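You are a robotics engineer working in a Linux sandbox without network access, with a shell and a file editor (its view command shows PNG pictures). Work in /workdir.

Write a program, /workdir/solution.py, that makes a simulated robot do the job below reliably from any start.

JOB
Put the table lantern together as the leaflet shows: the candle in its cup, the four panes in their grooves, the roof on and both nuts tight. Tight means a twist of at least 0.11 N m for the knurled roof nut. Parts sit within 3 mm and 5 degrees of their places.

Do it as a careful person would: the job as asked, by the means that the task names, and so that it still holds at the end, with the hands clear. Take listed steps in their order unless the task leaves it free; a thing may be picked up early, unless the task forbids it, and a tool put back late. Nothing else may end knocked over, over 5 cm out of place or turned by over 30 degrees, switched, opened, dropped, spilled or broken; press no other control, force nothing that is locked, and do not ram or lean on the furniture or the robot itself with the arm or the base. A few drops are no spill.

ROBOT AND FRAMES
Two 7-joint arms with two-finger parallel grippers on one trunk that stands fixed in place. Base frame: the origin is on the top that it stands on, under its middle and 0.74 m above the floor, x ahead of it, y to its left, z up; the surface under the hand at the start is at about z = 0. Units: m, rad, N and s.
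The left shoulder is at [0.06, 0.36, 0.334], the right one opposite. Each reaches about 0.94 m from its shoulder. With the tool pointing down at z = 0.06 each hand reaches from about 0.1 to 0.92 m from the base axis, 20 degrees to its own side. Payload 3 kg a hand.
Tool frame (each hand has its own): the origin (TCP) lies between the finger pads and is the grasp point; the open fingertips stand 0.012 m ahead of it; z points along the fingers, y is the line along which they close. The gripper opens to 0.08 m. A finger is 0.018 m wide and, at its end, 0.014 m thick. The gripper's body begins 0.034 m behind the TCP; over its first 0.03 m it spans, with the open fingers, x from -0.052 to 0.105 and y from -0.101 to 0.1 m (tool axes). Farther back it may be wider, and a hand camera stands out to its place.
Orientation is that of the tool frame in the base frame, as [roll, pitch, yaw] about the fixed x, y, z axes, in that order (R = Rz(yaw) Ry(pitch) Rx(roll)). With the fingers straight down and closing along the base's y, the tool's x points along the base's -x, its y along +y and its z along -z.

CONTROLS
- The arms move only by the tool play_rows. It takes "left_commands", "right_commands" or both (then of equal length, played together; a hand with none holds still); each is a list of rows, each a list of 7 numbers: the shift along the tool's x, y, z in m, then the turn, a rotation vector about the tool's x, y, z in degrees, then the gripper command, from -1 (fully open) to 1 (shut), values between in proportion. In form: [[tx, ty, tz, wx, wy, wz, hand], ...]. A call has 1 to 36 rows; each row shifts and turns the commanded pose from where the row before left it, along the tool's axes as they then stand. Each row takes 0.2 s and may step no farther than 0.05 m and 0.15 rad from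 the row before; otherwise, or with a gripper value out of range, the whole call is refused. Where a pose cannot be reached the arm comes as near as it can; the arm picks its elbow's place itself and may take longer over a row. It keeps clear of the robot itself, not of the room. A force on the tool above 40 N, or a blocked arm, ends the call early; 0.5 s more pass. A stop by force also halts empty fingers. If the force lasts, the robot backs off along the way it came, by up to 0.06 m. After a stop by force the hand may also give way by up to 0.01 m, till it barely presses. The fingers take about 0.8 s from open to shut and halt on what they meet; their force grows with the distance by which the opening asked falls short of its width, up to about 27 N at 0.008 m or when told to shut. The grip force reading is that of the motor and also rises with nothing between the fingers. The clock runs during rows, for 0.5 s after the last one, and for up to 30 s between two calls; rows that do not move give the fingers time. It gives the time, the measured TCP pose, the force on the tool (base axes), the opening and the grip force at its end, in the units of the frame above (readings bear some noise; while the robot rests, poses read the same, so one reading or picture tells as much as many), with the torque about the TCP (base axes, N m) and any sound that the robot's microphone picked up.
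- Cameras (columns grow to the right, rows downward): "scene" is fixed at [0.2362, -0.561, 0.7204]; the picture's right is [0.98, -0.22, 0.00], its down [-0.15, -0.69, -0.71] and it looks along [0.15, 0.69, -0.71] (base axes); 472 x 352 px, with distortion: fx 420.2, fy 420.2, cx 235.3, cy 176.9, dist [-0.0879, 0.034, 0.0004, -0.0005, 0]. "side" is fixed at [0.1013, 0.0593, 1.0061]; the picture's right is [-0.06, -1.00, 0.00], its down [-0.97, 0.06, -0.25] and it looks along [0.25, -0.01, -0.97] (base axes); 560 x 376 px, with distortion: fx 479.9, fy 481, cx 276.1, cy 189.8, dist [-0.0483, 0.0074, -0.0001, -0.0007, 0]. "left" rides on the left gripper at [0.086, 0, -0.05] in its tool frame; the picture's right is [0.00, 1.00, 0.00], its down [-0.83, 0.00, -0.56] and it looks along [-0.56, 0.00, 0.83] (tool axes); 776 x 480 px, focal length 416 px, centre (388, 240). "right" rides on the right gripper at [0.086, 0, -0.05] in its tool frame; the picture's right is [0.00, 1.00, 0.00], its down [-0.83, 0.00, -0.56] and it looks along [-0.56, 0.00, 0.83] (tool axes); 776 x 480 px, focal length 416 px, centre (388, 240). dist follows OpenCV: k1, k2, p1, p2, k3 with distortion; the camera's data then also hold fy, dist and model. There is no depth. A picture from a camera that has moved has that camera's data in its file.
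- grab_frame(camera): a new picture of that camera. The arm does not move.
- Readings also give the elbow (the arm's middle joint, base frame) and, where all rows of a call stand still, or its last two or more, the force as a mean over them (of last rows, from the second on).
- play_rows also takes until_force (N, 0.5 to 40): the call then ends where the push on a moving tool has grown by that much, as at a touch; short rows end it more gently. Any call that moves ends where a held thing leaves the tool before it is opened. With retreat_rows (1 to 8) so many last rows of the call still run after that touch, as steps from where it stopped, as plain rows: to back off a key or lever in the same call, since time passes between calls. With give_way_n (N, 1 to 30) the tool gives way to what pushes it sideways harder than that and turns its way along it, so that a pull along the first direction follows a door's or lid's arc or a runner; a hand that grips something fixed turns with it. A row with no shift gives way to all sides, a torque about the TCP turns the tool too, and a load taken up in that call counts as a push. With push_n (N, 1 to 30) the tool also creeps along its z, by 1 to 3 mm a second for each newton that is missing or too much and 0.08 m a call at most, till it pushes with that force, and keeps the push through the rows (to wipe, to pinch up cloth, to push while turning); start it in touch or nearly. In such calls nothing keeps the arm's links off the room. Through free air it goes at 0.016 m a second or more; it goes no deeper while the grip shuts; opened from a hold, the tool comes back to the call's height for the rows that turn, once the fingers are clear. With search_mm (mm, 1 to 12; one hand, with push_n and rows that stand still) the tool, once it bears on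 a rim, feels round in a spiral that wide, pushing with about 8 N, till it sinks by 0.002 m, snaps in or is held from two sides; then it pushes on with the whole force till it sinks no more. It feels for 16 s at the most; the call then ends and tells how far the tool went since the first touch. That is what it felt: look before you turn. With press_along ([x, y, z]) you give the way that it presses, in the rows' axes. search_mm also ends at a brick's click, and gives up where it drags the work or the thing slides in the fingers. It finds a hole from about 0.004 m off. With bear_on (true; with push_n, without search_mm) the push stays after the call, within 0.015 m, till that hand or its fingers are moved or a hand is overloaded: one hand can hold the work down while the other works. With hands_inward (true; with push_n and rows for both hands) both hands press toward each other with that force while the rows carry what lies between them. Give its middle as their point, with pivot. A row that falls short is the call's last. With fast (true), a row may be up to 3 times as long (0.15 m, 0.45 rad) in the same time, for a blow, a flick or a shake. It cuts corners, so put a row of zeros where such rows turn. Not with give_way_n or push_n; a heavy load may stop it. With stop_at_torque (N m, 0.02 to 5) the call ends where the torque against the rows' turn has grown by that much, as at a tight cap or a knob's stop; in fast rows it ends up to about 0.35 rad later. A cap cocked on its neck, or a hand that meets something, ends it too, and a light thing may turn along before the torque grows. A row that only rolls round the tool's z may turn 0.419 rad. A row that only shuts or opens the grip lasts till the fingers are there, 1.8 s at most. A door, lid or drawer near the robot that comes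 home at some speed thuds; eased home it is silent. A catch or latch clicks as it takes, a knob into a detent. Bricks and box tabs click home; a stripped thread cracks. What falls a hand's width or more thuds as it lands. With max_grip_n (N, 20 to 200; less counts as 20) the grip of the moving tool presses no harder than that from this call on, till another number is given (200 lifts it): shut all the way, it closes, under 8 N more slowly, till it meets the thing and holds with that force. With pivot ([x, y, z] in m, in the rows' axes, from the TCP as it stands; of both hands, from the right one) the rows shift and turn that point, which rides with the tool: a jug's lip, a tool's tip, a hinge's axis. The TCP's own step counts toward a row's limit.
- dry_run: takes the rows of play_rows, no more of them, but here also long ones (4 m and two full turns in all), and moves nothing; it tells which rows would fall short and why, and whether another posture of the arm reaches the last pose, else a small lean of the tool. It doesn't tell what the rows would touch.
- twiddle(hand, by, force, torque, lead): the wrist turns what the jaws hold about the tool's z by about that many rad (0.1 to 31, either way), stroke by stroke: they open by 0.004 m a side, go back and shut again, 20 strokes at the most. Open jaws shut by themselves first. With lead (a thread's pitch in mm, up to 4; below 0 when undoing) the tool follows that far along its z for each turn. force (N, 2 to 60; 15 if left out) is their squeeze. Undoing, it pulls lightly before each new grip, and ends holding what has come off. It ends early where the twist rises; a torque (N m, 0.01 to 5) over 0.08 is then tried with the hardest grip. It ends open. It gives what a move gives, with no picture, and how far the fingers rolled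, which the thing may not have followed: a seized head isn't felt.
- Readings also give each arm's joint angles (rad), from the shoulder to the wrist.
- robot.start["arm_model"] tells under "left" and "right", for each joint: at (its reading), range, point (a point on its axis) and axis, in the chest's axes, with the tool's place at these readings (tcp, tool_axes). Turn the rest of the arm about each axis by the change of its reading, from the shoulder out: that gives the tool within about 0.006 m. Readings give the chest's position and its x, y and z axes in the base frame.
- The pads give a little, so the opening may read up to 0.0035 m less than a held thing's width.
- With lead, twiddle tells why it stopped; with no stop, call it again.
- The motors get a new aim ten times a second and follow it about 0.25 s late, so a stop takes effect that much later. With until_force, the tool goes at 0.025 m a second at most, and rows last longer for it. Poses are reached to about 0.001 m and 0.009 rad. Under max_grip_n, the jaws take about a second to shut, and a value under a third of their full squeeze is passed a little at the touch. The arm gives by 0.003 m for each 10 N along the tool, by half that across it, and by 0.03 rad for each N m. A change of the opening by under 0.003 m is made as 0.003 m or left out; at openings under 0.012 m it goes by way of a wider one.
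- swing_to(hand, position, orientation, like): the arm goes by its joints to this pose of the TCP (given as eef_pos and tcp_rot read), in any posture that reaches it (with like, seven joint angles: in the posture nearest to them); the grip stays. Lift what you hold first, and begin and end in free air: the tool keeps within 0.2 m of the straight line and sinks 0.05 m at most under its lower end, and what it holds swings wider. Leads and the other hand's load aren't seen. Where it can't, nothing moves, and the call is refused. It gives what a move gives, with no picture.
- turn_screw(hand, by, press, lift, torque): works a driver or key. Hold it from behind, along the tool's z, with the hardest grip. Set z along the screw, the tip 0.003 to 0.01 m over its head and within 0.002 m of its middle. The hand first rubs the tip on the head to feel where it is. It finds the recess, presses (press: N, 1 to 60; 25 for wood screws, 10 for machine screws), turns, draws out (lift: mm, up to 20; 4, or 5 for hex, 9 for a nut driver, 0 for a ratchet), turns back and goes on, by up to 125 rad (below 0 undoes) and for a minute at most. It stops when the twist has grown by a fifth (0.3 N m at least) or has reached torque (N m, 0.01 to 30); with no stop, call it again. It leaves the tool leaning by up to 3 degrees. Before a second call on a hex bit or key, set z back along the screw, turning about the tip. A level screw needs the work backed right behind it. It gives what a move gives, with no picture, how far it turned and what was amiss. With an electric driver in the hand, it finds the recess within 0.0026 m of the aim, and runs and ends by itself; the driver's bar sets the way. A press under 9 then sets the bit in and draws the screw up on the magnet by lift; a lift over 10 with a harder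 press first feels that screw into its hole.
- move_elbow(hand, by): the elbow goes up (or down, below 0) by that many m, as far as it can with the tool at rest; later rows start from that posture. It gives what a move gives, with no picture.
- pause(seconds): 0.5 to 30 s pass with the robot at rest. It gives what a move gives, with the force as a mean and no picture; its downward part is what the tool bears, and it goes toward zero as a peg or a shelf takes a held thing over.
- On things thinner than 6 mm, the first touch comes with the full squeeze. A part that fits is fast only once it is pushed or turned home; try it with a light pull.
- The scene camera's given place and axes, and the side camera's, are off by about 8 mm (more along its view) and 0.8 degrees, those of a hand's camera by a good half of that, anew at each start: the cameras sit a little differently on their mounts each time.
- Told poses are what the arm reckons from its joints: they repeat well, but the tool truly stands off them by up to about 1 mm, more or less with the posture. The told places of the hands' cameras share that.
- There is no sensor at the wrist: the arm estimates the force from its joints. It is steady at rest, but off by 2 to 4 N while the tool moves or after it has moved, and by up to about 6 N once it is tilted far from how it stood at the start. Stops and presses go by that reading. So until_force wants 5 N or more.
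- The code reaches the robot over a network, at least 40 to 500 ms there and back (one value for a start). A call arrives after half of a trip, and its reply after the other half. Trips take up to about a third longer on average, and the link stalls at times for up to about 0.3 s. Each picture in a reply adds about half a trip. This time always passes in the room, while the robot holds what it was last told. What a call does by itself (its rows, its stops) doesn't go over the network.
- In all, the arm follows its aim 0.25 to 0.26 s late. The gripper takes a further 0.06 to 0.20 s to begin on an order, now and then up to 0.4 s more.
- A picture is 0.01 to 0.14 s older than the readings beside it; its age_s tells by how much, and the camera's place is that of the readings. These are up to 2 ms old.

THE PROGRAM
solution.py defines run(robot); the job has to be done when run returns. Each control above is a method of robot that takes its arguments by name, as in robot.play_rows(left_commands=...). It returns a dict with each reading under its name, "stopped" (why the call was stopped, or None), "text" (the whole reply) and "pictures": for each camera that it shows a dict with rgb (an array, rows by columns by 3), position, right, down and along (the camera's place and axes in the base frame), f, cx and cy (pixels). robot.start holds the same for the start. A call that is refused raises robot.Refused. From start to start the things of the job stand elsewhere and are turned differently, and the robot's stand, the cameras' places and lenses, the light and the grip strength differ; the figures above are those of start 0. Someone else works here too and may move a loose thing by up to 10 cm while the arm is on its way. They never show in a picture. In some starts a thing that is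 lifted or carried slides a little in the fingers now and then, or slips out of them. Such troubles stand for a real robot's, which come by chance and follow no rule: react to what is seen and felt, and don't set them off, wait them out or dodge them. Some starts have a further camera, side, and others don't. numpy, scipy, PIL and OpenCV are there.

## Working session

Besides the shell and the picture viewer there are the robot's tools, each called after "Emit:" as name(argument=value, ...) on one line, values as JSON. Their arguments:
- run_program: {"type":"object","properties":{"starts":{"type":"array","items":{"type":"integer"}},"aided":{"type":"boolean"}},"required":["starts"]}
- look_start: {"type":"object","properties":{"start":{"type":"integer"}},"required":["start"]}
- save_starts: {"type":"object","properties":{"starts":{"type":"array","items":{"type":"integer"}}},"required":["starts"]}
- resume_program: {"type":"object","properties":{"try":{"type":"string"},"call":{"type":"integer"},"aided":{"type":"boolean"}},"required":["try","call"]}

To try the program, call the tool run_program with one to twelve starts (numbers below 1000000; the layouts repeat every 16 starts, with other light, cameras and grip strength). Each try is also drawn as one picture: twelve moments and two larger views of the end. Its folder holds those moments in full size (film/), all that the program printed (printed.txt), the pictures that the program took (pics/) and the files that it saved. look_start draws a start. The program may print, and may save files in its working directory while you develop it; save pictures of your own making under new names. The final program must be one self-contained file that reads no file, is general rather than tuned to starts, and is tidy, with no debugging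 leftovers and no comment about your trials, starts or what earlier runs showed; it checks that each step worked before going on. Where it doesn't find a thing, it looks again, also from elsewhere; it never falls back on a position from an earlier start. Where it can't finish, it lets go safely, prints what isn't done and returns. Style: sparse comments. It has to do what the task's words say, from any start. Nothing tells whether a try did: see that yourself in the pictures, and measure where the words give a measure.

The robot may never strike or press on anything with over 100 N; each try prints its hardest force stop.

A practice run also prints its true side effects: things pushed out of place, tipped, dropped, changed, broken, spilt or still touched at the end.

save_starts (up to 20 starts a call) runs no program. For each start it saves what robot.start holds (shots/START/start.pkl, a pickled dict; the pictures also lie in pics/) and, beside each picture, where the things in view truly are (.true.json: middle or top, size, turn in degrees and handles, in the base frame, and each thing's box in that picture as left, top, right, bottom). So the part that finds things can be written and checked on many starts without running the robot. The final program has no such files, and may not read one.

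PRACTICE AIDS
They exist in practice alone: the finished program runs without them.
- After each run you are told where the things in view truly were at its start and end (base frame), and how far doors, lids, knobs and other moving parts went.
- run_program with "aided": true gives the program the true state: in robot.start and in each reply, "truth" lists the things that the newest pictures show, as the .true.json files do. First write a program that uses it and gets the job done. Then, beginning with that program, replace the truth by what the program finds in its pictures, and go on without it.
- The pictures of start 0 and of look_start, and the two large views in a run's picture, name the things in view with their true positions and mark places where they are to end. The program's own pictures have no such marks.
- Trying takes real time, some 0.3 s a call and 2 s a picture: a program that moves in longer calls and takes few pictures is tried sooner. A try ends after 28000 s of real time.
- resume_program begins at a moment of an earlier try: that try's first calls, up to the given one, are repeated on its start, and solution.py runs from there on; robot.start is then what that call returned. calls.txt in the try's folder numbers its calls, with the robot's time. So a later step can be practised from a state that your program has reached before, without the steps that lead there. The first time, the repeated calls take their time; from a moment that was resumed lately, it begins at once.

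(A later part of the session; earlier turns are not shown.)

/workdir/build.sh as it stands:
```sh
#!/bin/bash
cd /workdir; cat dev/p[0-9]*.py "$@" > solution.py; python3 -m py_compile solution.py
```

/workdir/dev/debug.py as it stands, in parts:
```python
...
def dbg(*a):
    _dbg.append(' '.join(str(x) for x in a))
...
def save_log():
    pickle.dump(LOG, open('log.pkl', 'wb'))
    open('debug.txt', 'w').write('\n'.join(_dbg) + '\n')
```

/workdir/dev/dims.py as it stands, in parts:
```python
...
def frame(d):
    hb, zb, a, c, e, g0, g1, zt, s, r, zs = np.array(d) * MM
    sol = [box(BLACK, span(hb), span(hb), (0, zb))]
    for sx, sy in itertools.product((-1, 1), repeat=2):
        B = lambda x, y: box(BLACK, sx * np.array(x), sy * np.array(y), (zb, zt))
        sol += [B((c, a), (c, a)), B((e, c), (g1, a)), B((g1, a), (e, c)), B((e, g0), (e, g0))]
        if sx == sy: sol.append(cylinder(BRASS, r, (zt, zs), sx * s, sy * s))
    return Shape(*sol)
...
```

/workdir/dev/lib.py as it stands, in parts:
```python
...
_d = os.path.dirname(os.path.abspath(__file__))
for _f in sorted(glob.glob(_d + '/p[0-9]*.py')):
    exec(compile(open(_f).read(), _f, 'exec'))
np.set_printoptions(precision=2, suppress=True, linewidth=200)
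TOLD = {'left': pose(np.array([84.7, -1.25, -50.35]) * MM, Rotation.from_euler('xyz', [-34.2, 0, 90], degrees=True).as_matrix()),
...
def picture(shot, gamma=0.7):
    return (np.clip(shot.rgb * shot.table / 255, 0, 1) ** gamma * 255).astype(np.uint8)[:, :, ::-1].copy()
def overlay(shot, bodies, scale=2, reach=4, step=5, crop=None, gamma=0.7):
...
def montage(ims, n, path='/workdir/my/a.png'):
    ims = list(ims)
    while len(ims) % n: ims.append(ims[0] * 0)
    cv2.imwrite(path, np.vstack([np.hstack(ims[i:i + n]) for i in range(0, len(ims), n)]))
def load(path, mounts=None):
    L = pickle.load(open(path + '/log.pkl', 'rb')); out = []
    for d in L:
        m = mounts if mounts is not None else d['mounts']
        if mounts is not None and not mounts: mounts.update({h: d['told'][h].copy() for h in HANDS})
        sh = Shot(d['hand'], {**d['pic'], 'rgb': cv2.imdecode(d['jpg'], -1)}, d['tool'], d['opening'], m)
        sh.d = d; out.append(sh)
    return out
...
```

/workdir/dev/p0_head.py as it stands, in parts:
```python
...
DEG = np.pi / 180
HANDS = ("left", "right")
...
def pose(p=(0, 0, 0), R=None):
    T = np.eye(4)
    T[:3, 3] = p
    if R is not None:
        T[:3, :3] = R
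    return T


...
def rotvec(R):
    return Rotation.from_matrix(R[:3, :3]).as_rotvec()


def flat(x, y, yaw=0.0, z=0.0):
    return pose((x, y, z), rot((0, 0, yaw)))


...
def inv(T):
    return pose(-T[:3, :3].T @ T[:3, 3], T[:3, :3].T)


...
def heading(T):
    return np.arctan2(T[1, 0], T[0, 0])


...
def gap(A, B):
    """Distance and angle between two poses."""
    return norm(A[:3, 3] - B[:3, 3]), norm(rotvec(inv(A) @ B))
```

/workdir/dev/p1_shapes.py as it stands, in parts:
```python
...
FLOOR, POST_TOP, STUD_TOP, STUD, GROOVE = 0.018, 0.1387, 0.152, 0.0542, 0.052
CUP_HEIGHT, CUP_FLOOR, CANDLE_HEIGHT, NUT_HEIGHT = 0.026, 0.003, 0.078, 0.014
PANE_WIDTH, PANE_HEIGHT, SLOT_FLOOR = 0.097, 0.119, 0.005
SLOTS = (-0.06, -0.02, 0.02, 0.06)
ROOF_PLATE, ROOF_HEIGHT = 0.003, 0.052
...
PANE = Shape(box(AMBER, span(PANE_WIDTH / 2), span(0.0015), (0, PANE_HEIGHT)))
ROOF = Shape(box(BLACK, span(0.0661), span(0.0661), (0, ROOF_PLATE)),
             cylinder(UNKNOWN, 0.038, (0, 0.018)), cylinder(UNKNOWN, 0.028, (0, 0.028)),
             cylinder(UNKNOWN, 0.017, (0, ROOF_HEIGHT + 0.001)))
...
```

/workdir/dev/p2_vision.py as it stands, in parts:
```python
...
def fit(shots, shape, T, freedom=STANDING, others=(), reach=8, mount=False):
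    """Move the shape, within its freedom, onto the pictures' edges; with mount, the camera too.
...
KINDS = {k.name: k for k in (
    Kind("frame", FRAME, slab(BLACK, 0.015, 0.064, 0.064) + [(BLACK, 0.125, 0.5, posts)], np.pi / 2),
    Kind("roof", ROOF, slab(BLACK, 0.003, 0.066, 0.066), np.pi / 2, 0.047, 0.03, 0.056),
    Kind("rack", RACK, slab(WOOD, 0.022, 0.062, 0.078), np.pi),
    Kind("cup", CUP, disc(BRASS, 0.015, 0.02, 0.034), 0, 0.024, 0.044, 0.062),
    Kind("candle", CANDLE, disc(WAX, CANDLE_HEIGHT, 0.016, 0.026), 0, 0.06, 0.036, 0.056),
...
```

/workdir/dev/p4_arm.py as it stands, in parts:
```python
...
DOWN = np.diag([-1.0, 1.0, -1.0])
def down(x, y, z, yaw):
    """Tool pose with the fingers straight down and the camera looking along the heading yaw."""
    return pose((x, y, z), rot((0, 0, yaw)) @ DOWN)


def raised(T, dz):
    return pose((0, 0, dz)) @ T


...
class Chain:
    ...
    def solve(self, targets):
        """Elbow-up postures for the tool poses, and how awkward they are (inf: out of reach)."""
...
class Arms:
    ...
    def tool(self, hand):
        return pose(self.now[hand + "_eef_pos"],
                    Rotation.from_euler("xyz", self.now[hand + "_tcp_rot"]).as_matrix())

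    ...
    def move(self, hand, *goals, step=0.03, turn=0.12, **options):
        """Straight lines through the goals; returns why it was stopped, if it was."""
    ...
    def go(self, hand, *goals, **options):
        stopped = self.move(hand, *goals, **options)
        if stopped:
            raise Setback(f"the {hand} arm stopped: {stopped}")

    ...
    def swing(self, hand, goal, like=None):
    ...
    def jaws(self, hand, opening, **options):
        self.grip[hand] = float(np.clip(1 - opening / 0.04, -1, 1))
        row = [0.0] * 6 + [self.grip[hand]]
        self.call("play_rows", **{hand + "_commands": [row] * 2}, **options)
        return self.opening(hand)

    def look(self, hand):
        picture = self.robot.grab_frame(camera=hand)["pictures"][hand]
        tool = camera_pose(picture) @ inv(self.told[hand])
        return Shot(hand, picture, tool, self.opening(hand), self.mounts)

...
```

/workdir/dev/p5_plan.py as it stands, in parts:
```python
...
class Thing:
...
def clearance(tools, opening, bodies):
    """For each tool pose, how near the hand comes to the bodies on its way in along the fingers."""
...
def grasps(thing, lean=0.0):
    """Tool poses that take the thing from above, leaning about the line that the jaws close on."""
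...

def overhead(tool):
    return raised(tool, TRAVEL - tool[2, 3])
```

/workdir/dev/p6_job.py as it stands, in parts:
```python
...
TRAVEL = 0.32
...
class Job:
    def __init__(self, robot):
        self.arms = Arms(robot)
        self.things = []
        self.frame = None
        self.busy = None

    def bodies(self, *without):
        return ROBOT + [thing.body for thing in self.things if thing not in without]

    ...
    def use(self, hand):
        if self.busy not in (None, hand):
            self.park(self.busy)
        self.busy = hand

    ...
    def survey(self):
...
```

```bash
cd /workdir && grep -h -E "cand|found|calibrated" runs/007_start1/debug.txt runs/007_start11/debug.txt; cat runs/007_start1/calls.txt | tail -3
```

```text
     cand frame [ 331.11 -167.43   -0.  ] 4.1 1.35 0.75
     cand frame [118.37 172.21   0.  ] 22.6 1.12 0.4
     cand frame [ 347.25 -261.16   -0.  ] 14.5 0.56 0.15
calibrated left [ 335.29 -162.96   -0.  ] 94.07304445429452 0.9431916738941891 [ 84.03   0.97 -50.13]
     cand frame [ 339.41 -168.67    0.  ] 4.6 1.3 0.7
     cand frame [120.53 169.68   0.  ] 23.2 1.12 0.3
     cand frame [ 656.59 -339.85   -0.  ] -2.0 0.51 0.32
calibrated right [ 335.94 -162.41   -0.  ] 93.90836956510948 0.9396761133603239 [ 85.38   3.74 -45.19]
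     cand leaflet [ 650. -132.    0.] -69.0 0.64 1
     cand rack [ 302.41 -354.37    0.  ] 75.4 0.81 0.9
     cand roof [119.31 176.98   0.  ] 22.8 0.99 0.99
     cand candle [  91.08 -137.61   -0.  ] -0.0 0.97 0.63
     cand candle [655.94 340.06  -0.  ] 0.0 0.64 0.29
     cand candle [564.43 588.23   0.  ] -0.0 0.58 0.18
     cand candle [610.92 311.77  -0.  ] -0.0 0.51 0.25
     cand candle [-57.85 180.75  -0.  ] -0.0 0.35 0.07
     cand cup [300.27  99.71   0.  ] 0.0 0.96 0.75
     cand cup [409.51 225.44  -0.  ] 0.0 0.36 0.09
     cand cup [417.49 227.45  -0.  ] 0.0 0.36 0.11
     cand cup [401.5  224.92  -0.  ] 0.0 0.36 0.09
     cand cup [409.57 225.43  -0.  ] -0.0 0.36 0.07
     cand nut [ 226.55 -228.99    0.  ] -0.0 0.98 0.97
     cand nut [411.89 243.51   0.  ] 0.0 0.97 0.92
found frame [ 335.94 -162.41   -0.  ] 93.9
found leaflet [ 650. -132.    0.] -69.0
found rack [ 302.41 -354.37    0.  ] 75.4
found roof [119.31 176.98   0.  ] 22.8
found candle [  91.08 -137.61   -0.  ] -0.0
found cup [300.27  99.71   0.  ] 0.0
found nut [ 226.55 -228.99    0.  ] -0.0
found nut [411.89 243.51   0.  ] 0.0
     cand frame [ 300.91 -107.71    0.  ] 40.4 1.34 0.74
     cand frame [212.2  223.52  -0.  ] 12.4 1.12 0.36
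     cand frame [591.92 215.9    0.  ] 78.4 0.44 0.06
calibrated left [ 298.9  -104.67   -0.  ] 130.35441740364394 0.9338772005152426 [ 85.06  -1.41 -49.11]
     cand frame [ 297.2  -104.35    0.  ] 40.1 1.31 0.73
     cand frame [209.96 226.3    0.  ] 11.7 1.13 0.25
     cand frame [640.76 -40.32  -0.  ] 34.4 0.57 0.16
calibrated right [ 298.53 -104.96   -0.  ] 130.52996425984324 0.9703389830508474 [ 81.56   1.07 -47.07]
     cand leaflet [596.  48.   0.] -54.0 0.59 1
     cand leaflet [590. 180.   0.] -150.0 0.58 1
     cand rack [ 395.08 -325.73    0.  ] 146.2 0.72 0.9
     cand roof [212.22 228.08   0.  ] 12.1 0.99 0.99
     cand candle [382.61   8.73   0.  ] -0.0 0.92 0.67
     cand candle [274.77 491.51  -0.  ] 0.0 0.71 0.17
     cand candle [567.35 363.64  -0.  ] 0.0 0.43 0.11
     cand candle [282.31 530.01   0.  ] 0.0 0.42 0.06
     cand candle [276.23 442.49  -0.  ] -0.0 0.41 0.32
     cand cup [ 456.1  -128.59    0.  ] -0.0 0.89 0.87
     cand cup [158.81  39.24  -0.  ] 0.0 0.32 0.09
     cand cup [176.94  47.5    0.  ] -0.0 0.32 0.13
     cand cup [178.05  50.46   0.  ] -0.0 0.32 0.16
     cand cup [163.93  38.28   0.  ] -0.0 0.32 0.1
     cand nut [162.88  54.67   0.  ] -0.0 0.93 0.86
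     cand nut [-5.41 77.77 -0.  ] 0.0 0.86 1.0
found frame [ 298.53 -104.96   -0.  ] 130.5
found leaflet [596.  48.   0.] -54.0
found rack [ 395.08 -325.73    0.  ] 146.2
found roof [212.22 228.08   0.  ] 12.1
found candle [382.61   8.73   0.  ] -0.0
found cup [ 456.1  -128.59    0.  ] -0.0
found nut [-5.41 77.77 -0.  ] 0.0
found nut [162.88  54.67   0.  ] -0.0
31 55.3 s play_rows
32 55.5 s grab_frame
33 57.1 s play_rows
```

```bash
cd /workdir/dev && python3 - <<'EOF'
s=open('p5_plan.py').read()
s=s.replace('''def overhead(tool):
    return raised(tool, TRAVEL - tool[2, 3])
''','''def back(tool, distance):
    return tool @ pose((0, 0, -distance))


def overhead(tool):
    return back(tool, (tool[2, 3] - TRAVEL) / tool[2, 2])
''')
open('p5_plan.py','w').write(s)
EOF
cat > p7_work.py <<'EOF'
    def seats(self, kind):
        """Poses in the frame that a part of this kind may still take."""
        quarters = np.arange(4) * np.pi / 2
        seats = {
            "cup": [flat(0, 0, a, FLOOR) for a in quarters],
            "candle": [flat(0, 0, a, FLOOR + CUP_FLOOR) for a in quarters],
            "pane": [flat(0, 0, a) @ flat(0, GROOVE, b, FLOOR) for a in quarters for b in quarters[::2]],
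            "roof": [flat(0, 0, a, POST_TOP) for a in quarters[::2]],
            "nut": [flat(0, 0, a) @ flat(-STUD, -STUD, np.pi / 4, POST_TOP + ROOF_PLATE)
                    for a in quarters[::2]]}[kind.name]
        return [S for S in seats if all(part.kind is not kind or gap(S, taken)[0] > 0.01
                                        for part, taken in self.seated.items())]

    def effort(self, hand, tools, opening, bodies):
        """How awkward it is to bring the hand to each of the poses (inf: it can't be done)."""
        room = clearance(tools, opening, bodies)
        cost = self.arms.chain[hand].solve([*tools, *map(overhead, tools)])[1].reshape(2, -1).sum(0)
        return np.where(room > 0.002, cost + 3 * (1 - room / 0.04) ** 3, np.inf)

    def grip_on(self, thing, grasp):
        """The thing's pose in the tool frame; round things face the way that the tool does."""
        T = thing.T
        if not thing.kind.period:
            T = flat(*T[:2, 3], np.arctan2(-grasp[0, 1], grasp[1, 1]), T[2, 3])
        return inv(grasp) @ T

    def plan(self, thing):
        kind, plans = thing.kind, []
        tools = grasps(thing)
        around = self.bodies(thing, *(t for t in self.things if kind.name == "pane" and t.kind.name == "rack"))
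        seats = self.seats(kind)
        for hand in HANDS:
            taking = self.effort(hand, tools, kind.opening, around)
            pairs = list(itertools.product(np.flatnonzero(np.isfinite(taking)), seats))
            if pairs:
                ends = [self.frame.T @ S @ inv(self.grip_on(thing, tools[i])) for i, S in pairs]
                placing = self.effort(hand, ends, kind.width + 0.008, [b for b in self.bodies(thing) if b[0] is not ROOF])
                plans += [(taking[i] + c + 0.3 * (hand != self.busy), hand, tools[i], S)
                          for (i, S), c in zip(pairs, placing) if np.isfinite(c)]
        plans.sort(key=lambda p: p[0])
        dbg('plan', kind.name, len(plans), [(round(p[0], 2), p[1], round(heading(p[2] @ pose(R=DOWN)) / DEG), round(heading(p[3]) / DEG)) for p in plans[:3]])
        return plans[0][1:]

    def refit(self, thing, shots, extra=(), **options):
        T, share = fit(shots, thing.kind.shape, thing.T, others=self.bodies(thing) + list(extra), **options)
        dbg('refit', thing.kind.name, T[:3, 3] * 1000, round(heading(T) / DEG, 2), 'moved', (T[:3, 3] - thing.T[:3, 3]) * 1000, round(share, 2))
        thing.T = T
        return share

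    def pick(self, thing):
        arms, kind = self.arms, thing.kind
        hand, grasp, seat = self.plan(thing)
        self.use(hand)
        arms.swing(hand, overhead(grasp))
        arms.jaws(hand, kind.opening)
        base = thing if kind.name != "pane" else next(t for t in self.things if t.kind.name == "rack")
        local = inv(base.T) @ thing.T
        hold = inv(base.T) @ grasp
        shots = [arms.look(hand)]
        self.refit(base, shots, reach=12)
        arms.go(hand, back(base.T @ hold, 0.05))
        shots.append(arms.look(hand))
        self.refit(base, shots)
        thing.T = base.T @ local
        grasp = base.T @ hold
        arms.go(hand, back(grasp, 0.04))
        arms.go(hand, grasp, step=0.005, until_force=10)
        arms.look(hand)
        arms.jaws(hand, 0)
        arms.look(hand)
        if thing in self.things:
            self.things.remove(thing)
        held = self.grip_on(thing, grasp)
        arms.go(hand, back(grasp, 0.03), step=0.01)
        arms.go(hand, overhead(grasp))
        arms.look(hand)
        return hand, held, seat

    def place(self, thing, hand, held, seat, entry):
        arms, kind = self.arms, thing.kind
        goal = lambda: self.frame.T @ seat @ inv(held)
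        arms.swing(hand, overhead(goal()))
        shots = [arms.look(hand)]
        self.refit(self.frame, shots, [(kind.shape, shots[-1].tool @ held)])
        arms.go(hand, back(goal(), entry + 0.008))
        shots = [arms.look(hand)]
        self.refit(self.frame, shots, [(kind.shape, shots[-1].tool @ held)], freedom=(0.002, 0.002, 1e-5, 1e-5, 1e-5, 0.01))
        arms.go(hand, back(goal(), entry + 0.004))
        dbg('aim', goal()[:3, 3] * 1000)
        stopped = arms.move(hand, back(goal(), entry - 0.004), step=0.0015, until_force=8)
        if not stopped:
            stopped = arms.move(hand, back(goal(), -0.002), step=0.004, until_force=8)
        dbg('short by', (inv(goal()) @ arms.tool(hand))[:3, 3] * 1000, stopped)
        arms.look(hand)

    def release(self, thing, hand, seat):
        arms = self.arms
        arms.jaws(hand, thing.kind.width + 0.012)
        arms.go(hand, back(arms.aim[hand], 0.03), step=0.01)
        arms.go(hand, overhead(arms.aim[hand]))
        thing.T = self.frame.T @ seat
        self.things.append(thing)
        self.seated[thing] = seat
        arms.look(hand)


EOF
sed -i 's/        self.frame = None/        self.frame = None\n        self.seated = {}/' p6_job.py
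cat > t4.py <<'EOF'
def run(robot):
    J = Job(robot)
    try:
        J.survey()
        get = lambda n: [t for t in J.things if t.kind.name == n]
        for name, entry in (('cup', 0.007), ('candle', 0.024)):
            th = get(name)[0]
            hand, held, seat = J.pick(th); J.place(th, hand, held, seat, entry); J.release(th, hand, seat)
        for y in SLOTS:
            th = Thing(KINDS['pane'], get('rack')[0].T @ pose((0, y, SLOT_FLOOR)))
            hand, held, seat = J.pick(th); J.place(th, hand, held, seat, POST_TOP - FLOOR); J.release(th, hand, seat)
    except Setback as e:
        dbg(e); print(e)
    finally:
        save_log()
EOF
cd .. && ./build.sh dev/debug.py dev/t4.py
```

```text
(no output)
```

Emit:
run_program(starts=[0], aided=true)

```text
start 0: the program ran to its end; ended at 276 s after 185 calls; force stops 0; side effects: none; picture: runs/008_start0/film.png
truly, at the start (base frame, m): candle cup middle [0.334, 0.145, 0.013], turned -138.0 degrees; lantern candle middle [0.454, 0.104, 0.039], turned 139.0 degrees; amber pane middle [0.341, -0.192, 0.065], turned -88.0 degrees; amber pane middle [0.38, -0.19, 0.065], turned -88.0 degrees; amber pane middle [0.42, -0.188, 0.065], turned -88.0 degrees; amber pane middle [0.464, -0.186, 0.065], turned -88.0 degrees; lantern roof middle [0.329, 0.342, 0.029], turned -148.0 degrees; knurled roof nut middle [0.212, 0.108, 0.007], turned -120.0 degrees; knurled roof nut middle [0.351, 0.067, 0.007], turned 14.0 degrees; pane rack middle [0.402, -0.189, 0.013], turned -88.0 degrees; leaflet middle [0.631, 0.049, 0.133], turned -84.0 degrees; ashtray middle [0.687, 0.502, 0.018], turned -85.0 degrees; lantern frame middle [0.345, -0.032, 0.076], turned -85.0 degrees
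truly, at the end (base frame, m): candle cup middle [0.344, -0.032, 0.031], turned -178.0 degrees; lantern candle middle [0.343, -0.032, 0.062], turned 40.0 degrees; amber pane middle [0.293, -0.037, 0.078], turned -85.0 degrees; amber pane middle [0.397, -0.027, 0.078], turned -85.0 degrees; amber pane middle [0.34, 0.02, 0.078], turned 5.0 degrees; amber pane middle [0.365, -0.075, 0.074], turned -99.0 degrees; lantern roof middle [0.329, 0.342, 0.029], turned -148.0 degrees; knurled roof nut middle [0.212, 0.108, 0.007], turned -120.0 degrees; knurled roof nut middle [0.351, 0.067, 0.007], turned 14.0 degrees; lantern frame middle [0.345, -0.032, 0.076], turned -85.0 degrees; pane rack middle [0.401, -0.189, 0.013], turned -87.0 degrees; leaflet middle [0.631, 0.049, 0.133], turned -84.0 degrees
```

```bash
cd /workdir; sed -n '/^plan cup/,$p' runs/008_start0/debug.txt | sed 's/ q \[[^]]*\]//; s/ M \[[^]]*\]//; s/play_rows //; s/  */ /g' | cut -c1-220 | awk '/^plan pane/{n++} n<2||n==4' | grep -v "pic " 
```

```text
plan cup 17 [(np.float64(2.31), 'left', -45, 180), (np.float64(2.54), 'left', -75, 180), (np.float64(2.58), 'left', 0, 180)]
 [34 71.2] swing_to right p [ 359.4 -390. 750.2] r [ 0.03 -0.17 0.09] F [ 1.2 -1.3 -0.7] open 0.08 0.0 
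 [35 74.4] swing_to left p [335.4 146.1 320.1] r [ 0.04 -0.14 -44.9 ] F [1.2 0.1 0.6] open 0.08 0.1 
 [36 75.7] left p [335.3 146. 319.9] r [ 0.04 -0.14 -44.78] F [1.2 0. 0.6] open 0.0619 0.0 
refit cup [334.2 144.62 0. ] -0.0 moved [-1.05 -1.11 0. ] 0.83
 [38 78.5] left p [334.6 144.8 73.9] r [ 0.04 -0.14 -44.78] F [-0.6 -1.7 0.5] open 0.0619 0.1 
refit cup [334.32 144.55 0. ] -0.0 moved [ 0.13 -0.08 -0. ] 0.88
 [40 79.7] left p [334.4 144.6 64.2] r [ 0.04 -0.14 -44.78] F [-1. -0.9 1.7] open 0.0619 0.1 
 [41 82.2] left {'until_force': 10} p [334.2 144.8 24.6] r [ 0.09 -0.04 -44.78] F [ 0.1 -0.8 2.7] open 0.0619 0.1 
 [43 83.9] left p [334.2 144.8 24.8] r [ 0.04 -0.14 -44.78] F [ 0.2 -1. 2.6] open 0.0435 27.0 
 [45 85.5] left p [333.5 145. 54.9] r [ 0.04 -0.14 -44.78] F [ 0. -0.1 -0.9] open 0.0435 26.9 
 [46 88.0] left p [334. 144.3 321.2] r [ 0.09 -0.04 -44.78] F [ 0.1 -0.3 -2.2] open 0.0435 26.9 
 [48 89.9] swing_to left p [344.5 -32.6 319.6] r [ 0.17 -0.15 -84.43] F [1.1 0. 0.1] open 0.0435 26.7 
refit frame [344.44 -32.72 -0. ] 95.33 moved [ 0.19 -0.8 -0. ] 0.97
 [50 93.0] left p [343.9 -32.3 56.5] r [ 0.03 -0.11 -84.43] F [ 0.1 0.2 -0.1] open 0.0435 27.2 
refit frame [344.62 -32.72 -0. ] 95.35 moved [ 0.18 0. -0. ] 0.8
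 [52 94.9] left p [344.4 -32.6 53.3] r [ -0.06 -0.12 -84.37] F [0.4 0.4 0.5] open 0.0435 26.7 
aim [344.62 -32.72 42. ]
 [53 96.8] left {'until_force': 8} p [345.1 -33.2 45.3] r [ -0.06 -0.12 -84.37] F [ 1. -1.4 1.4] open 0.0435 27.3 
 [54 97.8] left {'until_force': 8} p [345. -33.1 42.5] r [ -0.06 -0.12 -84.37] F [ 0.5 -1.5 4.9] open 0.0435 27.1 
short by [-0.42 0.34 -0.5 ] None
 [56 99.8] left p [345. -33.1 42.5] r [ -0.06 -0.12 -84.37] F [ 0.4 -1.3 1.6] open 0.0564 0.2 
 [57 101.1] left p [344.2 -32.7 70. ] r [ -0.06 -0.12 -84.37] F [ 1. -1.3 0.2] open 0.0564 0.1 
 [58 103.5] left p [344.2 -32.4 321. ] r [ -0.14 -0.21 -84.37] F [-0.3 0.2 0.2] open 0.0564 0.0 
plan candle 60 [(np.float64(0.81), 'left', 15, 180), (np.float64(1.03), 'left', 0, 180), (np.float64(1.27), 'left', -135, 180)]
 [60 107.1] swing_to left p [452.6 104.3 319.9] r [-0.09 -0.01 15.22] F [-1. -3.2 0.9] open 0.0564 0.1 
 [61 108.1] left p [452.7 104.4 319.8] r [-0.02 -0. 14.99] F [-0.9 -3.2 0.8] open 0.0564 0.1 
refit candle [453.04 103.57 0. ] 0.0 moved [-0.13 -0.63 -0. ] 0.78
 [63 110.8] left p [453.5 103.1 109.6] r [-0.02 -0. 15.1 ] F [-0.4 -1.3 1.3] open 0.0564 0.1 
refit candle [453.65 103.75 -0. ] -0.0 moved [ 0.61 0.18 -0. ] 0.75
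 [65 112.0] left p [453.7 104.1 99.8] r [-0.02 -0. 14.99] F [-0.4 -1.8 2.2] open 0.0564 0.2 
 [66 114.5] left {'until_force': 10} p [454.1 103.5 59.8] r [-0.02 -0. 14.99] F [-0.9 -0.5 2.4] open 0.0564 0.0 
 [68 116.5] left p [454.1 103.6 59.9] r [-0.09 -0.01 14.99] F [-0.9 -0.4 2.3] open 0.0353 27.0 
 [70 118.2] left p [453.7 103.8 89.7] r [-0.02 -0. 14.99] F [-0.3 -0.5 -1.2] open 0.0353 27.3 
 [71 120.5] left p [453.5 103.9 320.4] r [-0.02 -0. 14.99] F [-0.5 -0.7 -0.7] open 0.0353 27.0 
 [73 123.6] swing_to left p [344.5 -33. 319.8] r [ 0.17 -0.15 -84.32] F [0. 0.2 0.1] open 0.0353 27.2 
refit frame [344.52 -32.74 -0. ] 95.32 moved [-0.1 -0.03 -0. ] 0.98
 [75 126.5] left p [344.7 -33.1 113. ] r [ 0.17 -0.15 -84.83] F [-0.1 -0.2 0.5] open 0.0353 27.0 
refit frame [344.62 -32.72 -0. ] 95.35 moved [ 0.1 0.02 -0. ] 0.78
 [77 128.4] left p [344.5 -33. 109.2] r [ 0.17 -0.15 -84.83] F [ 0.4 -0.7 1. ] open 0.0353 27.0 
aim [344.62 -32.72 81. ]
 [78 130.3] left {'until_force': 8} p [344.4 -33.3 101. ] r [ 0.17 -0.15 -84.83] F [ 0. -1.9 1. ] open 0.0353 26.8 
 [79 132.5] left {'until_force': 8} p [344.7 -33.2 81.8] r [ 0.07 -0.07 -84.83] F [ 0. -0.5 2.6] open 0.0353 27.0 stopped in row 6 (left hand): the force on the tool changed by as much as was asked; the commanded pose no
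 >> ["stopped in row 6 (left hand): the force on the tool changed by as much as was asked; the commanded pose now lies on the row's line, as far along as the tool got"]
short by [-0.48 0.04 -0.8 ] stopped in row 6 (left hand): the force on the tool changed by as much as was asked; the commanded pose now lies on the row's line, as far along as the tool got
 [81 134.2] left p [344.7 -33.2 81.7] r [ 0.07 -0.07 -84.83] F [ 0. -0.6 2.1] open 0.0483 0.0 
 [82 135.5] left p [344.4 -32.4 111.8] r [ 0.07 -0.07 -84.83] F [-0.2 -1.5 -0.8] open 0.0483 0.0 
 [83 137.6] left p [344.3 -32.7 320. ] r [ 0.07 -0.07 -84.83] F [ 0. -1.6 -2. ] open 0.0483 0.1 
plan pane 19 [(np.float64(1.92), 'left', -87, -90), (np.float64(1.92), 'left', -87, 90), (np.float64(1.92), 'left', -87, 0)]
 [85 140.2] swing_to left p [ 464.1 -185.1 319.7] r [ -0.16 0.16 -86.95] F [-0.4 0.3 1.1] open 0.0483 0.1 
 [86 141.7] left p [ 464. -185. 319.8] r [ -0.25 0.06 -86.95] F [-0.4 0.4 1.2] open 0.0243 0.0 
refit rack [ 402.1 -189.82 0. ] 92.53 moved [-1.51 -1.86 0. ] 1.0
 [88 143.9] left p [ 461.9 -187.6 162.4] r [ -0.16 0.16 -87.52] F [-0.4 -0.2 1.5] open 0.0243 0.1 
refit rack [ 402.3 -191.47 0. ] 92.49 moved [ 0.2 -1.65 0. ] 0.73
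 [90 145.2] left p [ 461.9 -188.7 152.2] r [ -0.16 0.16 -87.52] F [ 0.9 -1.4 2.1] open 0.0243 0.0 
 [91 147.5] left {'until_force': 10} p [ 462.2 -188.6 112.3] r [ -0.16 0.16 -87.52] F [-0.6 -0.3 2.2] open 0.0243 0.1 
 [93 149.1] left p [ 462.2 -188.6 112.4] r [ -0.16 0.16 -87.52] F [-0.5 -0.3 2.5] open 0.003 27.3 
 [95 150.6] left p [ 461.9 -188. 142.4] r [ -0.16 0.16 -87.52] F [-0.7 -1. -1.2] open 0.003 26.6 
 [96 152.4] left p [ 461.2 -188.4 320.5] r [ -0.08 0.25 -87.52] F [-0.7 -1. -1.1] open 0.003 27.0 
 [98 155.6] swing_to left p [349.5 -84.1 320.5] r [ 0.01 -0.14 -174.61] F [ 0.8 -1.8 -0.6] open 0.003 27.4 
refit frame [344.2 -32.51 -0. ] 95.34 moved [-0.42 0.21 -0. ] 0.94
 [100 157.6] left p [349.1 -84.3 253.8] r [ 0.01 -0.14 -174.5 ] F [ 0.3 -0.8 -0.8] open 0.003 27.5 
refit frame [344.34 -32.47 -0.01] 95.36 moved [ 0.14 0.05 -0. ] 0.96
 [102 159.3] left p [349.3 -84.2 249.9] r [ 0.01 -0.14 -174.5 ] F [-0.2 -0.9 0.1] open 0.003 27.0 
aim [349.2 -84.24 124.99]
 [103 161.2] left {'until_force': 8} p [349.9 -85. 244.8] r [ 0.43 0.07 -174.38] F [-1.9 0.1 6.4] open 0.003 27.1 
 [104 162.4] left {'until_force': 8} p [349.1 -84.5 244.4] r [ 0.43 0.07 -174.5 ] F [-0.4 -1.4 1.6] open 0.003 26.8 stopped in row 3 (left hand): the force on the tool changed by as much as was asked; the commanded pose 
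 >> ["stopped in row 3 (left hand): the force on the tool changed by as much as was asked; the commanded pose now lies on the row's line, as far along as the tool got"]
short by [ -0.12 0.25 -119.41] stopped in row 3 (left hand): the force on the tool changed by as much as was asked; the commanded pose now lies on the row's line, as far along as the tool got
 [106 164.1] left p [349.1 -84.5 244.3] r [ 0.43 0.07 -174.5 ] F [ 0. -1.3 0.7] open 0.015 0.1 
 [107 165.6] left p [349.5 -84.2 274.6] r [ 0.43 0.07 -174.5 ] F [-1.1 -0.4 -1. ] open 0.015 0.0 
 [108 166.7] left p [349.6 -83.8 320.9] r [ -0.18 0.03 -174.5 ] F [-0.5 -0.4 0.3] open 0.015 0.0 
plan pane 5 [(np.float64(2.83), 'right', 93, 0), (np.float64(3.75), 'left', 93, 180), (np.float64(3.86), 'left', -87, 0)]
 [161 243.6] swing_to right p [ 341.2 -191.7 319.9] r [-0.25 -0.08 93.08] F [1.3 0.7 0.4] open 0.015 0.1 
 [162 244.9] right p [ 341.3 -191.5 319.9] r [-0.26 0.1 93.08] F [1.3 0.6 0.4] open 0.0239 0.0 
refit rack [ 400.62 -187.99 0. ] 92.51 moved [-0.57 0.15 0. ] 1.0
 [164 247.3] right p [ 340.6 -190.7 162.4] r [ 0.07 -0.21 92.62] F [-1. -0.3 -1.1] open 0.0239 0.1 
refit rack [ 401. -187.96 0. ] 92.63 moved [0.38 0.04 0. ] 0.6
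 [166 248.6] right p [ 340.7 -191. 152.4] r [ 0.07 -0.21 92.62] F [0. 0. 0.3] open 0.0239 0.0 
 [167 250.9] right {'until_force': 10} p [ 341.1 -190.6 111.7] r [ 0.07 -0.21 92.62] F [ 0.2 0.2 -0.3] open 0.0239 0.1 
 [169 252.6] right p [ 341.1 -190.6 111.9] r [ 0.07 -0.21 92.62] F [0.4 0.2 0.1] open 0.003 26.7 
 [171 254.2] right p [ 340.7 -190.8 142.3] r [ 0.07 -0.21 92.62] F [ 0.3 -2.7 -2.1] open 0.003 26.9 
 [172 256.0] right p [ 340.4 -190.4 320.5] r [ 0.02 -0.16 92.62] F [-1. -0.8 -2.3] open 0.003 27.0 
 [174 257.9] swing_to right p [292.2 -36.8 319.4] r [ 0.16 -0.01 95.49] F [ 0.9 -2.2 0.3] open 0.003 26.8 
refit frame [344.2 -31.57 -0.01] 95.21 moved [ 0.05 0.43 -0. ] 0.76
 [176 260.0] right p [292.5 -36.6 253.5] r [ 0.12 -0.06 95.43] F [ 0.2 -1.1 -1.4] open 0.003 26.1 
refit frame [344.46 -31.7 -0.01] 95.24 moved [ 0.26 -0.13 -0. ] 0.75
 [178 261.8] right p [292.6 -36.4 249.8] r [ 0.12 -0.06 95.43] F [ 0.2 -1.7 -1. ] open 0.003 26.6 
aim [292.68 -36.45 124.99]
 [179 263.7] right {'until_force': 8} p [292.8 -36.4 242. ] r [ 0.12 -0.06 95.43] F [-0.8 -2. 0.3] open 0.003 27.2 
 [180 270.7] right {'until_force': 8} p [293. -36.1 125.3] r [ 0.12 -0.06 95.43] F [-1.1 -1. 1.6] open 0.003 26.4 stopped in row 30 (right hand): the force on the tool changed by as much as was asked; the commanded pose 
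 >> ["stopped in row 30 (right hand): the force on the tool changed by as much as was asked; the commanded pose now lies on the row's line, as far along as the tool got"]
short by [-0.32 -0.35 -0.31] stopped in row 30 (right hand): the force on the tool changed by as much as was asked; the commanded pose now lies on the row's line, as far along as the tool got
 [182 272.2] right p [293. -36.1 125.2] r [ 0.12 -0.06 95.43] F [-0.2 -0.7 0.8] open 0.015 0.2 
 [183 273.7] right p [292.3 -37. 155.4] r [ 0.12 -0.06 95.43] F [ 0.1 -0.9 -0.3] open 0.015 0.1 
 [184 275.6] right p [292.8 -36.9 321.3] r [ 0.12 -0.25 95.37] F [-2.7 -1.2 -0.8] open 0.015 0.1 
```

View /workdir/runs/008_start0/film.png

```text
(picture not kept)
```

```bash
cd /workdir && grep "pic " runs/008_start0/debug.txt | awk '{printf "%s:%s ",$2,$6}' | sed 's#<module>/run/##g'; cd dev; cat > v3.py <<'EOF'
from lib import *
S=load(sys.argv[1]); ids=[int(a) for a in sys.argv[2:]]
ims=[]
for i in ids:
    im=picture(S[i]); cv2.putText(im,str(i),(5,20),0,0.7,(0,255,0),2); ims.append(im)
montage(ims,2)
EOF
python3 v3.py ../runs/008_start0 16 18 27 31 34 36
```

```text
0:run/survey/overview 1:run/survey/overview 2:run/survey/calibrate 3:run/survey/calibrate 4:run/survey/calibrate 5:run/survey/calibrate 6:run/survey/overview 7:run/survey/overview 8:run/survey/calibrate 9:run/survey/calibrate 10:run/survey/calibrate 11:run/survey/calibrate 12:pick 13:pick 14:pick 15:pick 16:pick 17:place 18:place 19:place 20:release 21:pick 22:pick 23:pick 24:pick 25:pick 26:place 27:place 28:place 29:release 30:pick 31:pick 32:pick 33:pick 34:pick 35:place 36:place 37:place 38:release 39:pick 40:pick 41:pick 42:pick 43:pick 44:place 45:place 46:place 47:release 48:pick 49:pick 50:pick 51:pick 52:pick 53:place 54:place 55:place 56:release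 57:pick 58:pick 59:pick 60:pick 61:pick 62:place 63:place 64:place 65:release Traceback (most recent call last):
  File "/workdir/dev/v3.py", line 1, in <module>
    from lib import *
  File "/workdir/dev/lib.py", line 4, in <module>
    exec(compile(open(_f).read(), _f, 'exec'))
         ~~~~~~~^^^^^^^^^^^^^^^^^^^^^^^^^^^^^
  File "/workdir/dev/p7_work.py", line 1
    def seats(self, kind):
IndentationError: unexpected indent
```

View /workdir/my/a.png

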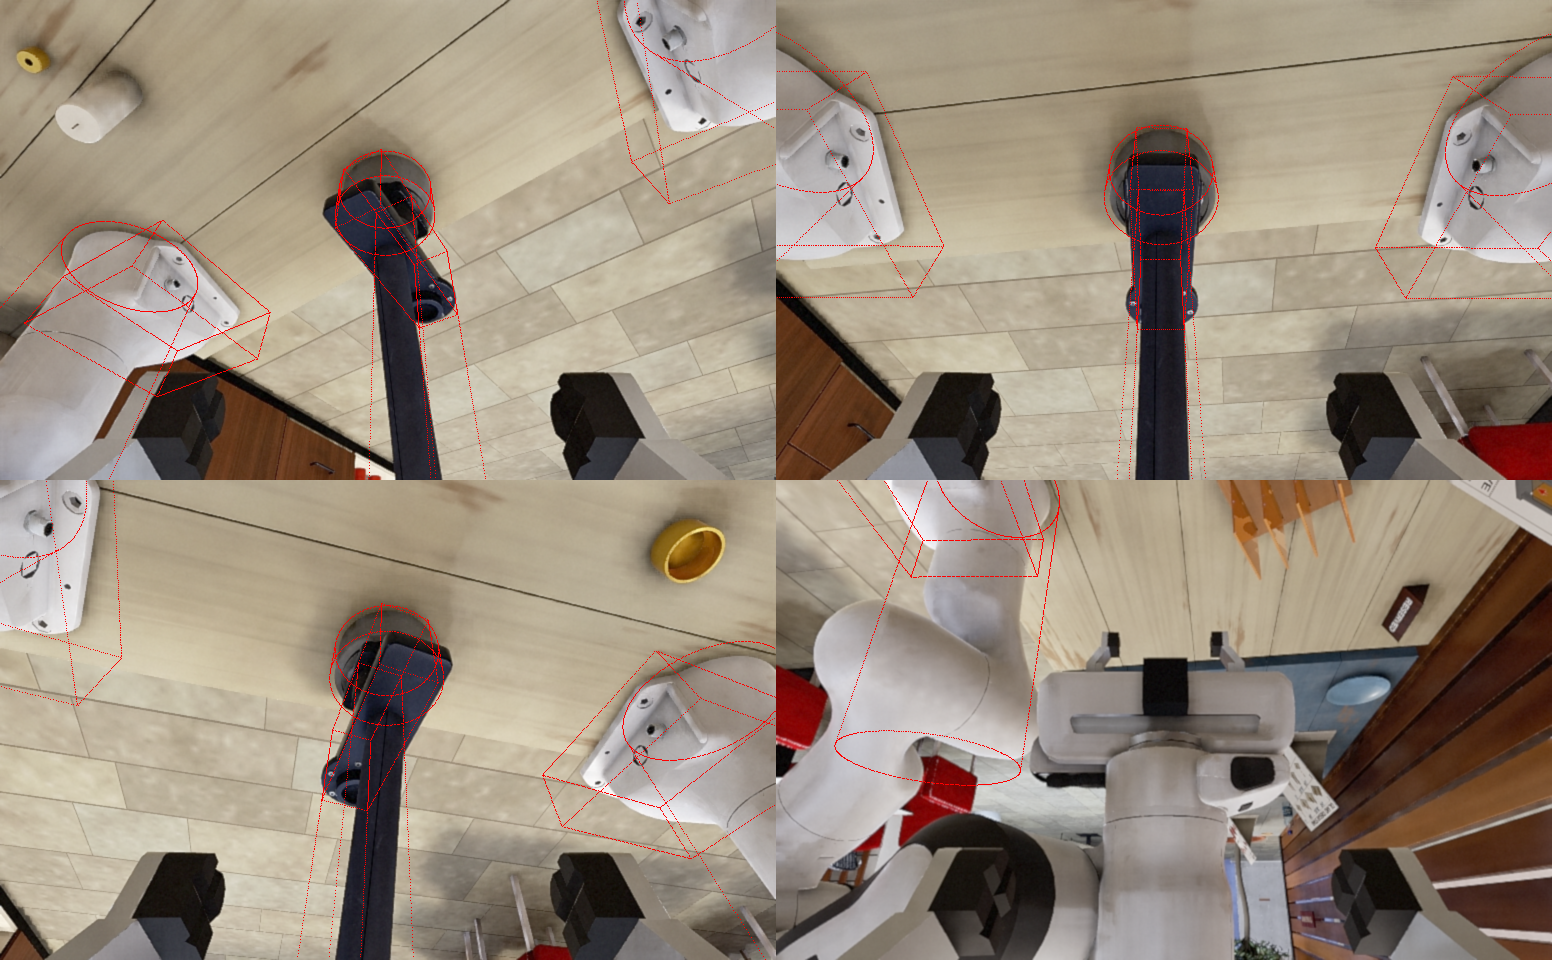

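```bash
cd /workdir/dev && python3 - <<'EOF'
s=open('lib.py').read()
s=s.replace('''for _f in sorted(glob.glob(_d + '/p[0-9]*.py')):
    exec(compile(open(_f).read(), _f, 'exec'))
''','''def dbg(*a): print(*a)
open('/tmp/all.py', 'w').write(''.join(open(_f).read() for _f in sorted(glob.glob(_d + '/p[0-9]*.py'))))
exec(compile(open('/tmp/all.py').read(), '/tmp/all.py', 'exec'))
''')
open('lib.py','w').write(s)
EOF
python3 v3.py ../runs/008_start0 16 18 27 31 34 36 && echo ok
```

```text
ok
```

View /workdir/my/a.png

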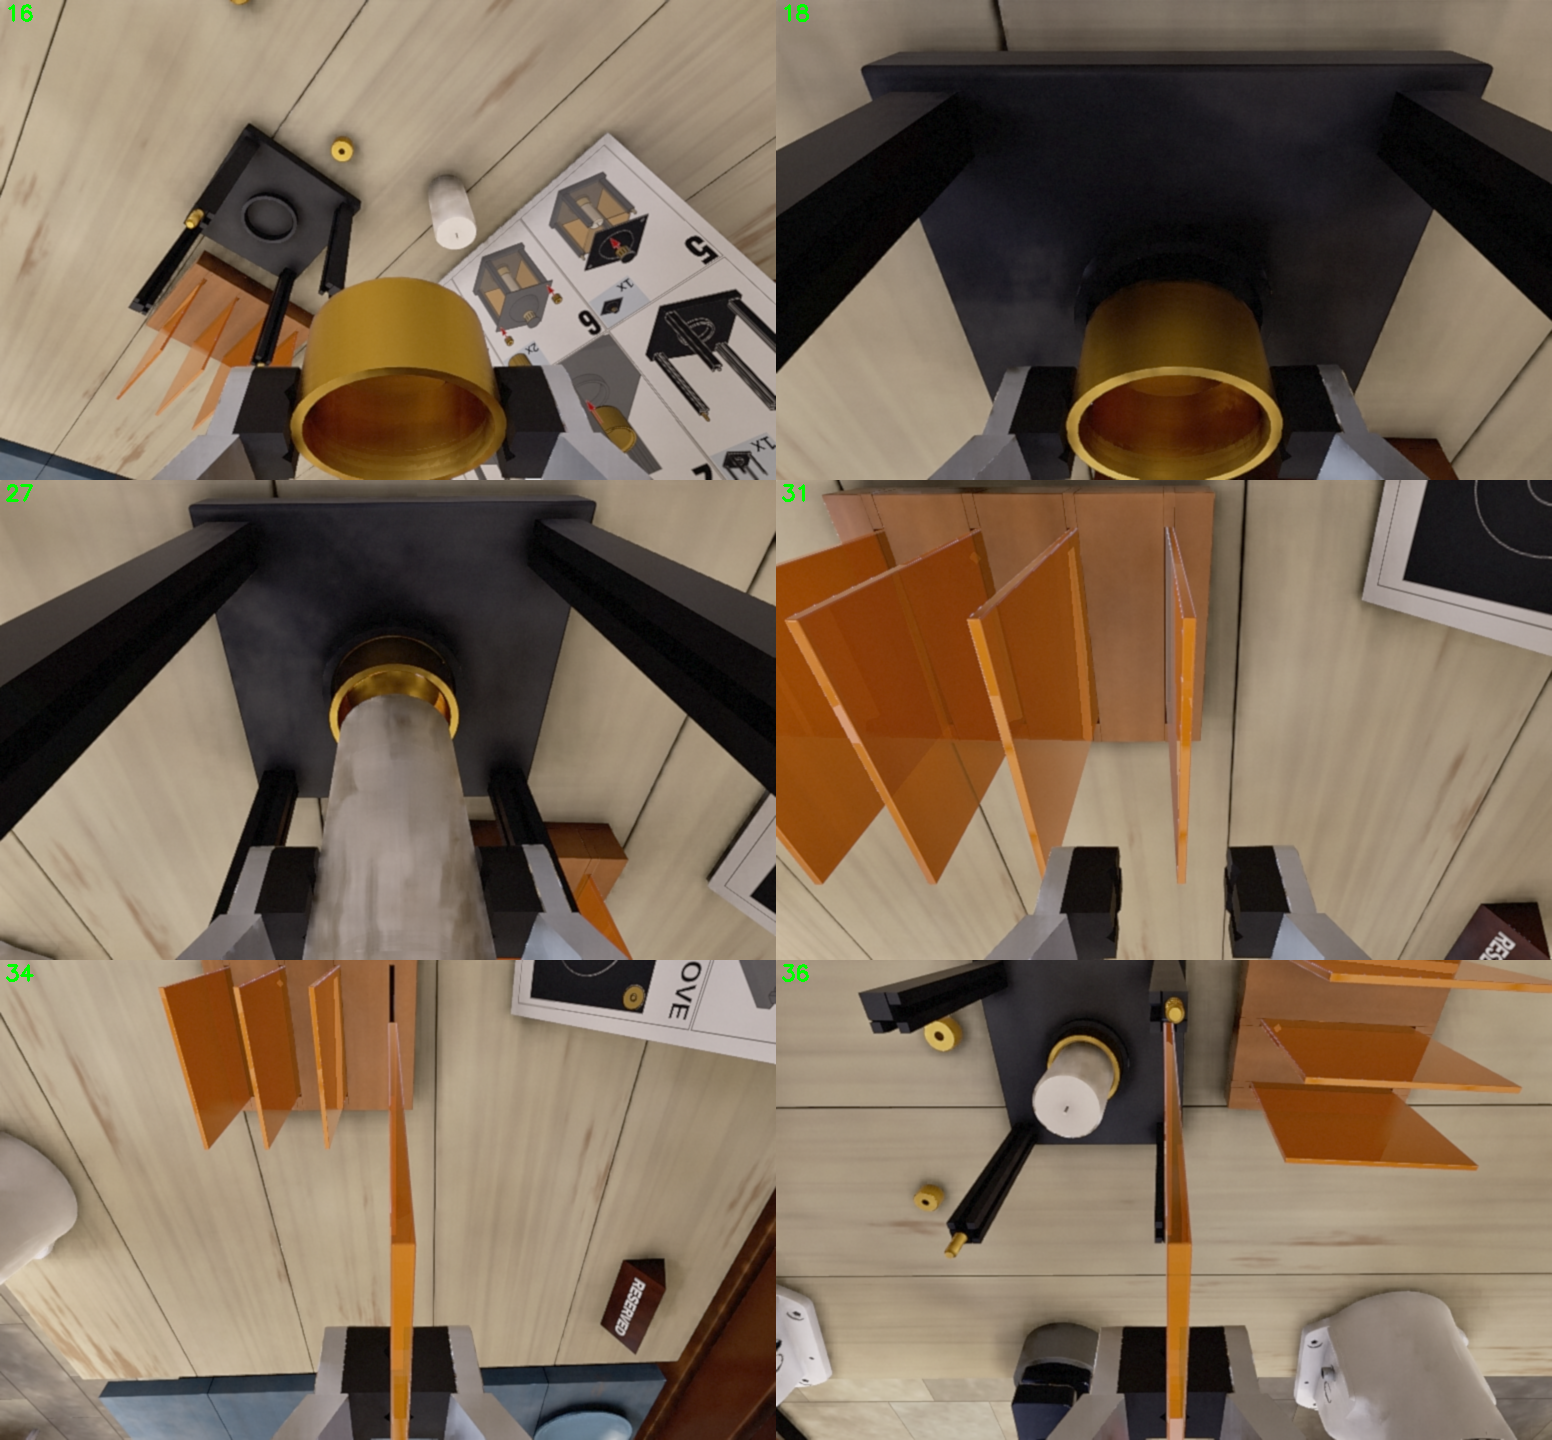

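```bash
cd /workdir/dev && cat > v4.py <<'EOF'
from lib import *
S=load('../runs/008_start0')
K=KINDS['pane']
def show(H,H0):
    D=inv(H0)@H
    return f"{D[:3,3]*1000} {rotvec(D)/DEG}"
finger0=finger_shape
H0=inv(down(0,0,K.height,0))
ims=[]
for i in (33,34,35,36,37,42,43,44,45,46,51,52,53,54,55,60,61,62,63,64):
    s=S[i]
    T,sh=fit([s],PANE,s.tool@H0,freedom=(0.004,0.002,0.004,0.02,0.04,0.02),reach=10)
    T,sh=fit([s],PANE,T,freedom=(0.004,0.002,0.004,0.02,0.04,0.02),reach=4)
    print(i,s.hand,show(inv(s.tool)@T,H0),round(sh,2))
    if i in (34,36,45,54,63): ims.append(overlay(s,[(PANE,T)],scale=2,crop=(200,900)))
montage(ims,5)
EOF
python3 v4.py; grep -E "refit rack|short by" ../runs/008_start0/debug.txt | cut -c1-100
```

```text
33 left [12.23  0.53 -2.66] [ 0.14 -3.75 -0.06] 0.98
34 left [13.77  0.29 -4.46] [ 0.03 -4.34 -0.34] 0.98
35 left [10.5   0.1  -3.45] [ 0.   -3.46 -0.33] 0.98
36 left [10.57  0.08 -3.26] [ 0.01 -3.48 -0.36] 0.98
37 left [ 9.91  0.   -2.98] [ 0.03 -3.09 -0.49] 0.96
42 right [ 0.15  0.47 -0.08] [ 0.34 -0.13 -0.08] 0.63
43 right [ 4.29  0.32 -1.11] [ 0.26 -1.23  0.14] 0.76
44 right [12.25 -0.44 -3.66] [ 0.02 -2.82  0.38] 0.98
45 right [10.84 -0.32 -3.41] [ 0.06 -2.5   0.33] 0.98
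46 right [-0.    0.01 -0.  ] [-0.01  0.09  0.24] 0.04
51 right [0.14 0.09 0.08] [ 0.2  -0.05 -0.27] 0.56
52 right [ 3.63  0.38 -0.24] [ 0.25 -0.41  0.1 ] 0.73
53 right [ 2.46  0.2  -0.22] [ 0.33 -0.82 -0.32] 0.68
54 right [ 1.31  0.71 -0.18] [ 0.41 -0.43  0.04] 0.75
55 right [ 0.  0. -0.] [0. 0. 0.] 0.0
60 right [ 6.58 -0.03 -1.3 ] [ 0.12 -1.83  0.18] 0.77
61 right [ 6.82  0.03 -2.13] [ 0.11 -1.86  0.09] 0.7
62 right [11.79 -0.37 -3.77] [ 0.06 -2.35  0.31] 0.97
63 right [10.66 -0.4  -3.99] [-0.03 -1.2   0.32] 0.9
64 right [-0.29  0.08 -0.33] [-0.06 -0.18  0.26] 0.03
short by [-0.42  0.34 -0.5 ] None
short by [-0.48  0.04 -0.8 ] stopped in row 6 (left hand): the force on the tool changed by as much 
refit rack [ 402.1  -189.82    0.  ] 92.53 moved [-1.51 -1.86  0.  ] 1.0
refit rack [ 402.3  -191.47    0.  ] 92.49 moved [ 0.2  -1.65  0.  ] 0.73
short by [  -0.12    0.25 -119.41] stopped in row 3 (left hand): the force on the tool changed by as
refit rack [ 401.8  -187.86    0.  ] 92.47 moved [-0.5   3.62  0.  ] 1.0
refit rack [ 402.05 -187.92    0.  ] 92.32 moved [ 0.25 -0.07  0.  ] 0.54
short by [ 0.06 -0.33 -0.11] stopped in row 30 (right hand): the force on the tool changed by as muc
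refit rack [ 401.59 -188.2     0.  ] 92.46 moved [-0.46 -0.28  0.  ] 1.0
refit rack [ 401.19 -188.14    0.  ] 92.99 moved [-0.4   0.06  0.  ] 0.64
short by [-0.33 -0.61 -0.6 ] stopped in row 30 (right hand): the force on the tool changed by as muc
refit rack [ 400.62 -187.99    0.  ] 92.51 moved [-0.57  0.15  0.  ] 1.0
refit rack [ 401.   -187.96    0.  ] 92.63 moved [0.38 0.04 0.  ] 0.6
short by [-0.32 -0.35 -0.31] stopped in row 30 (right hand): the force on the tool changed by as muc
```

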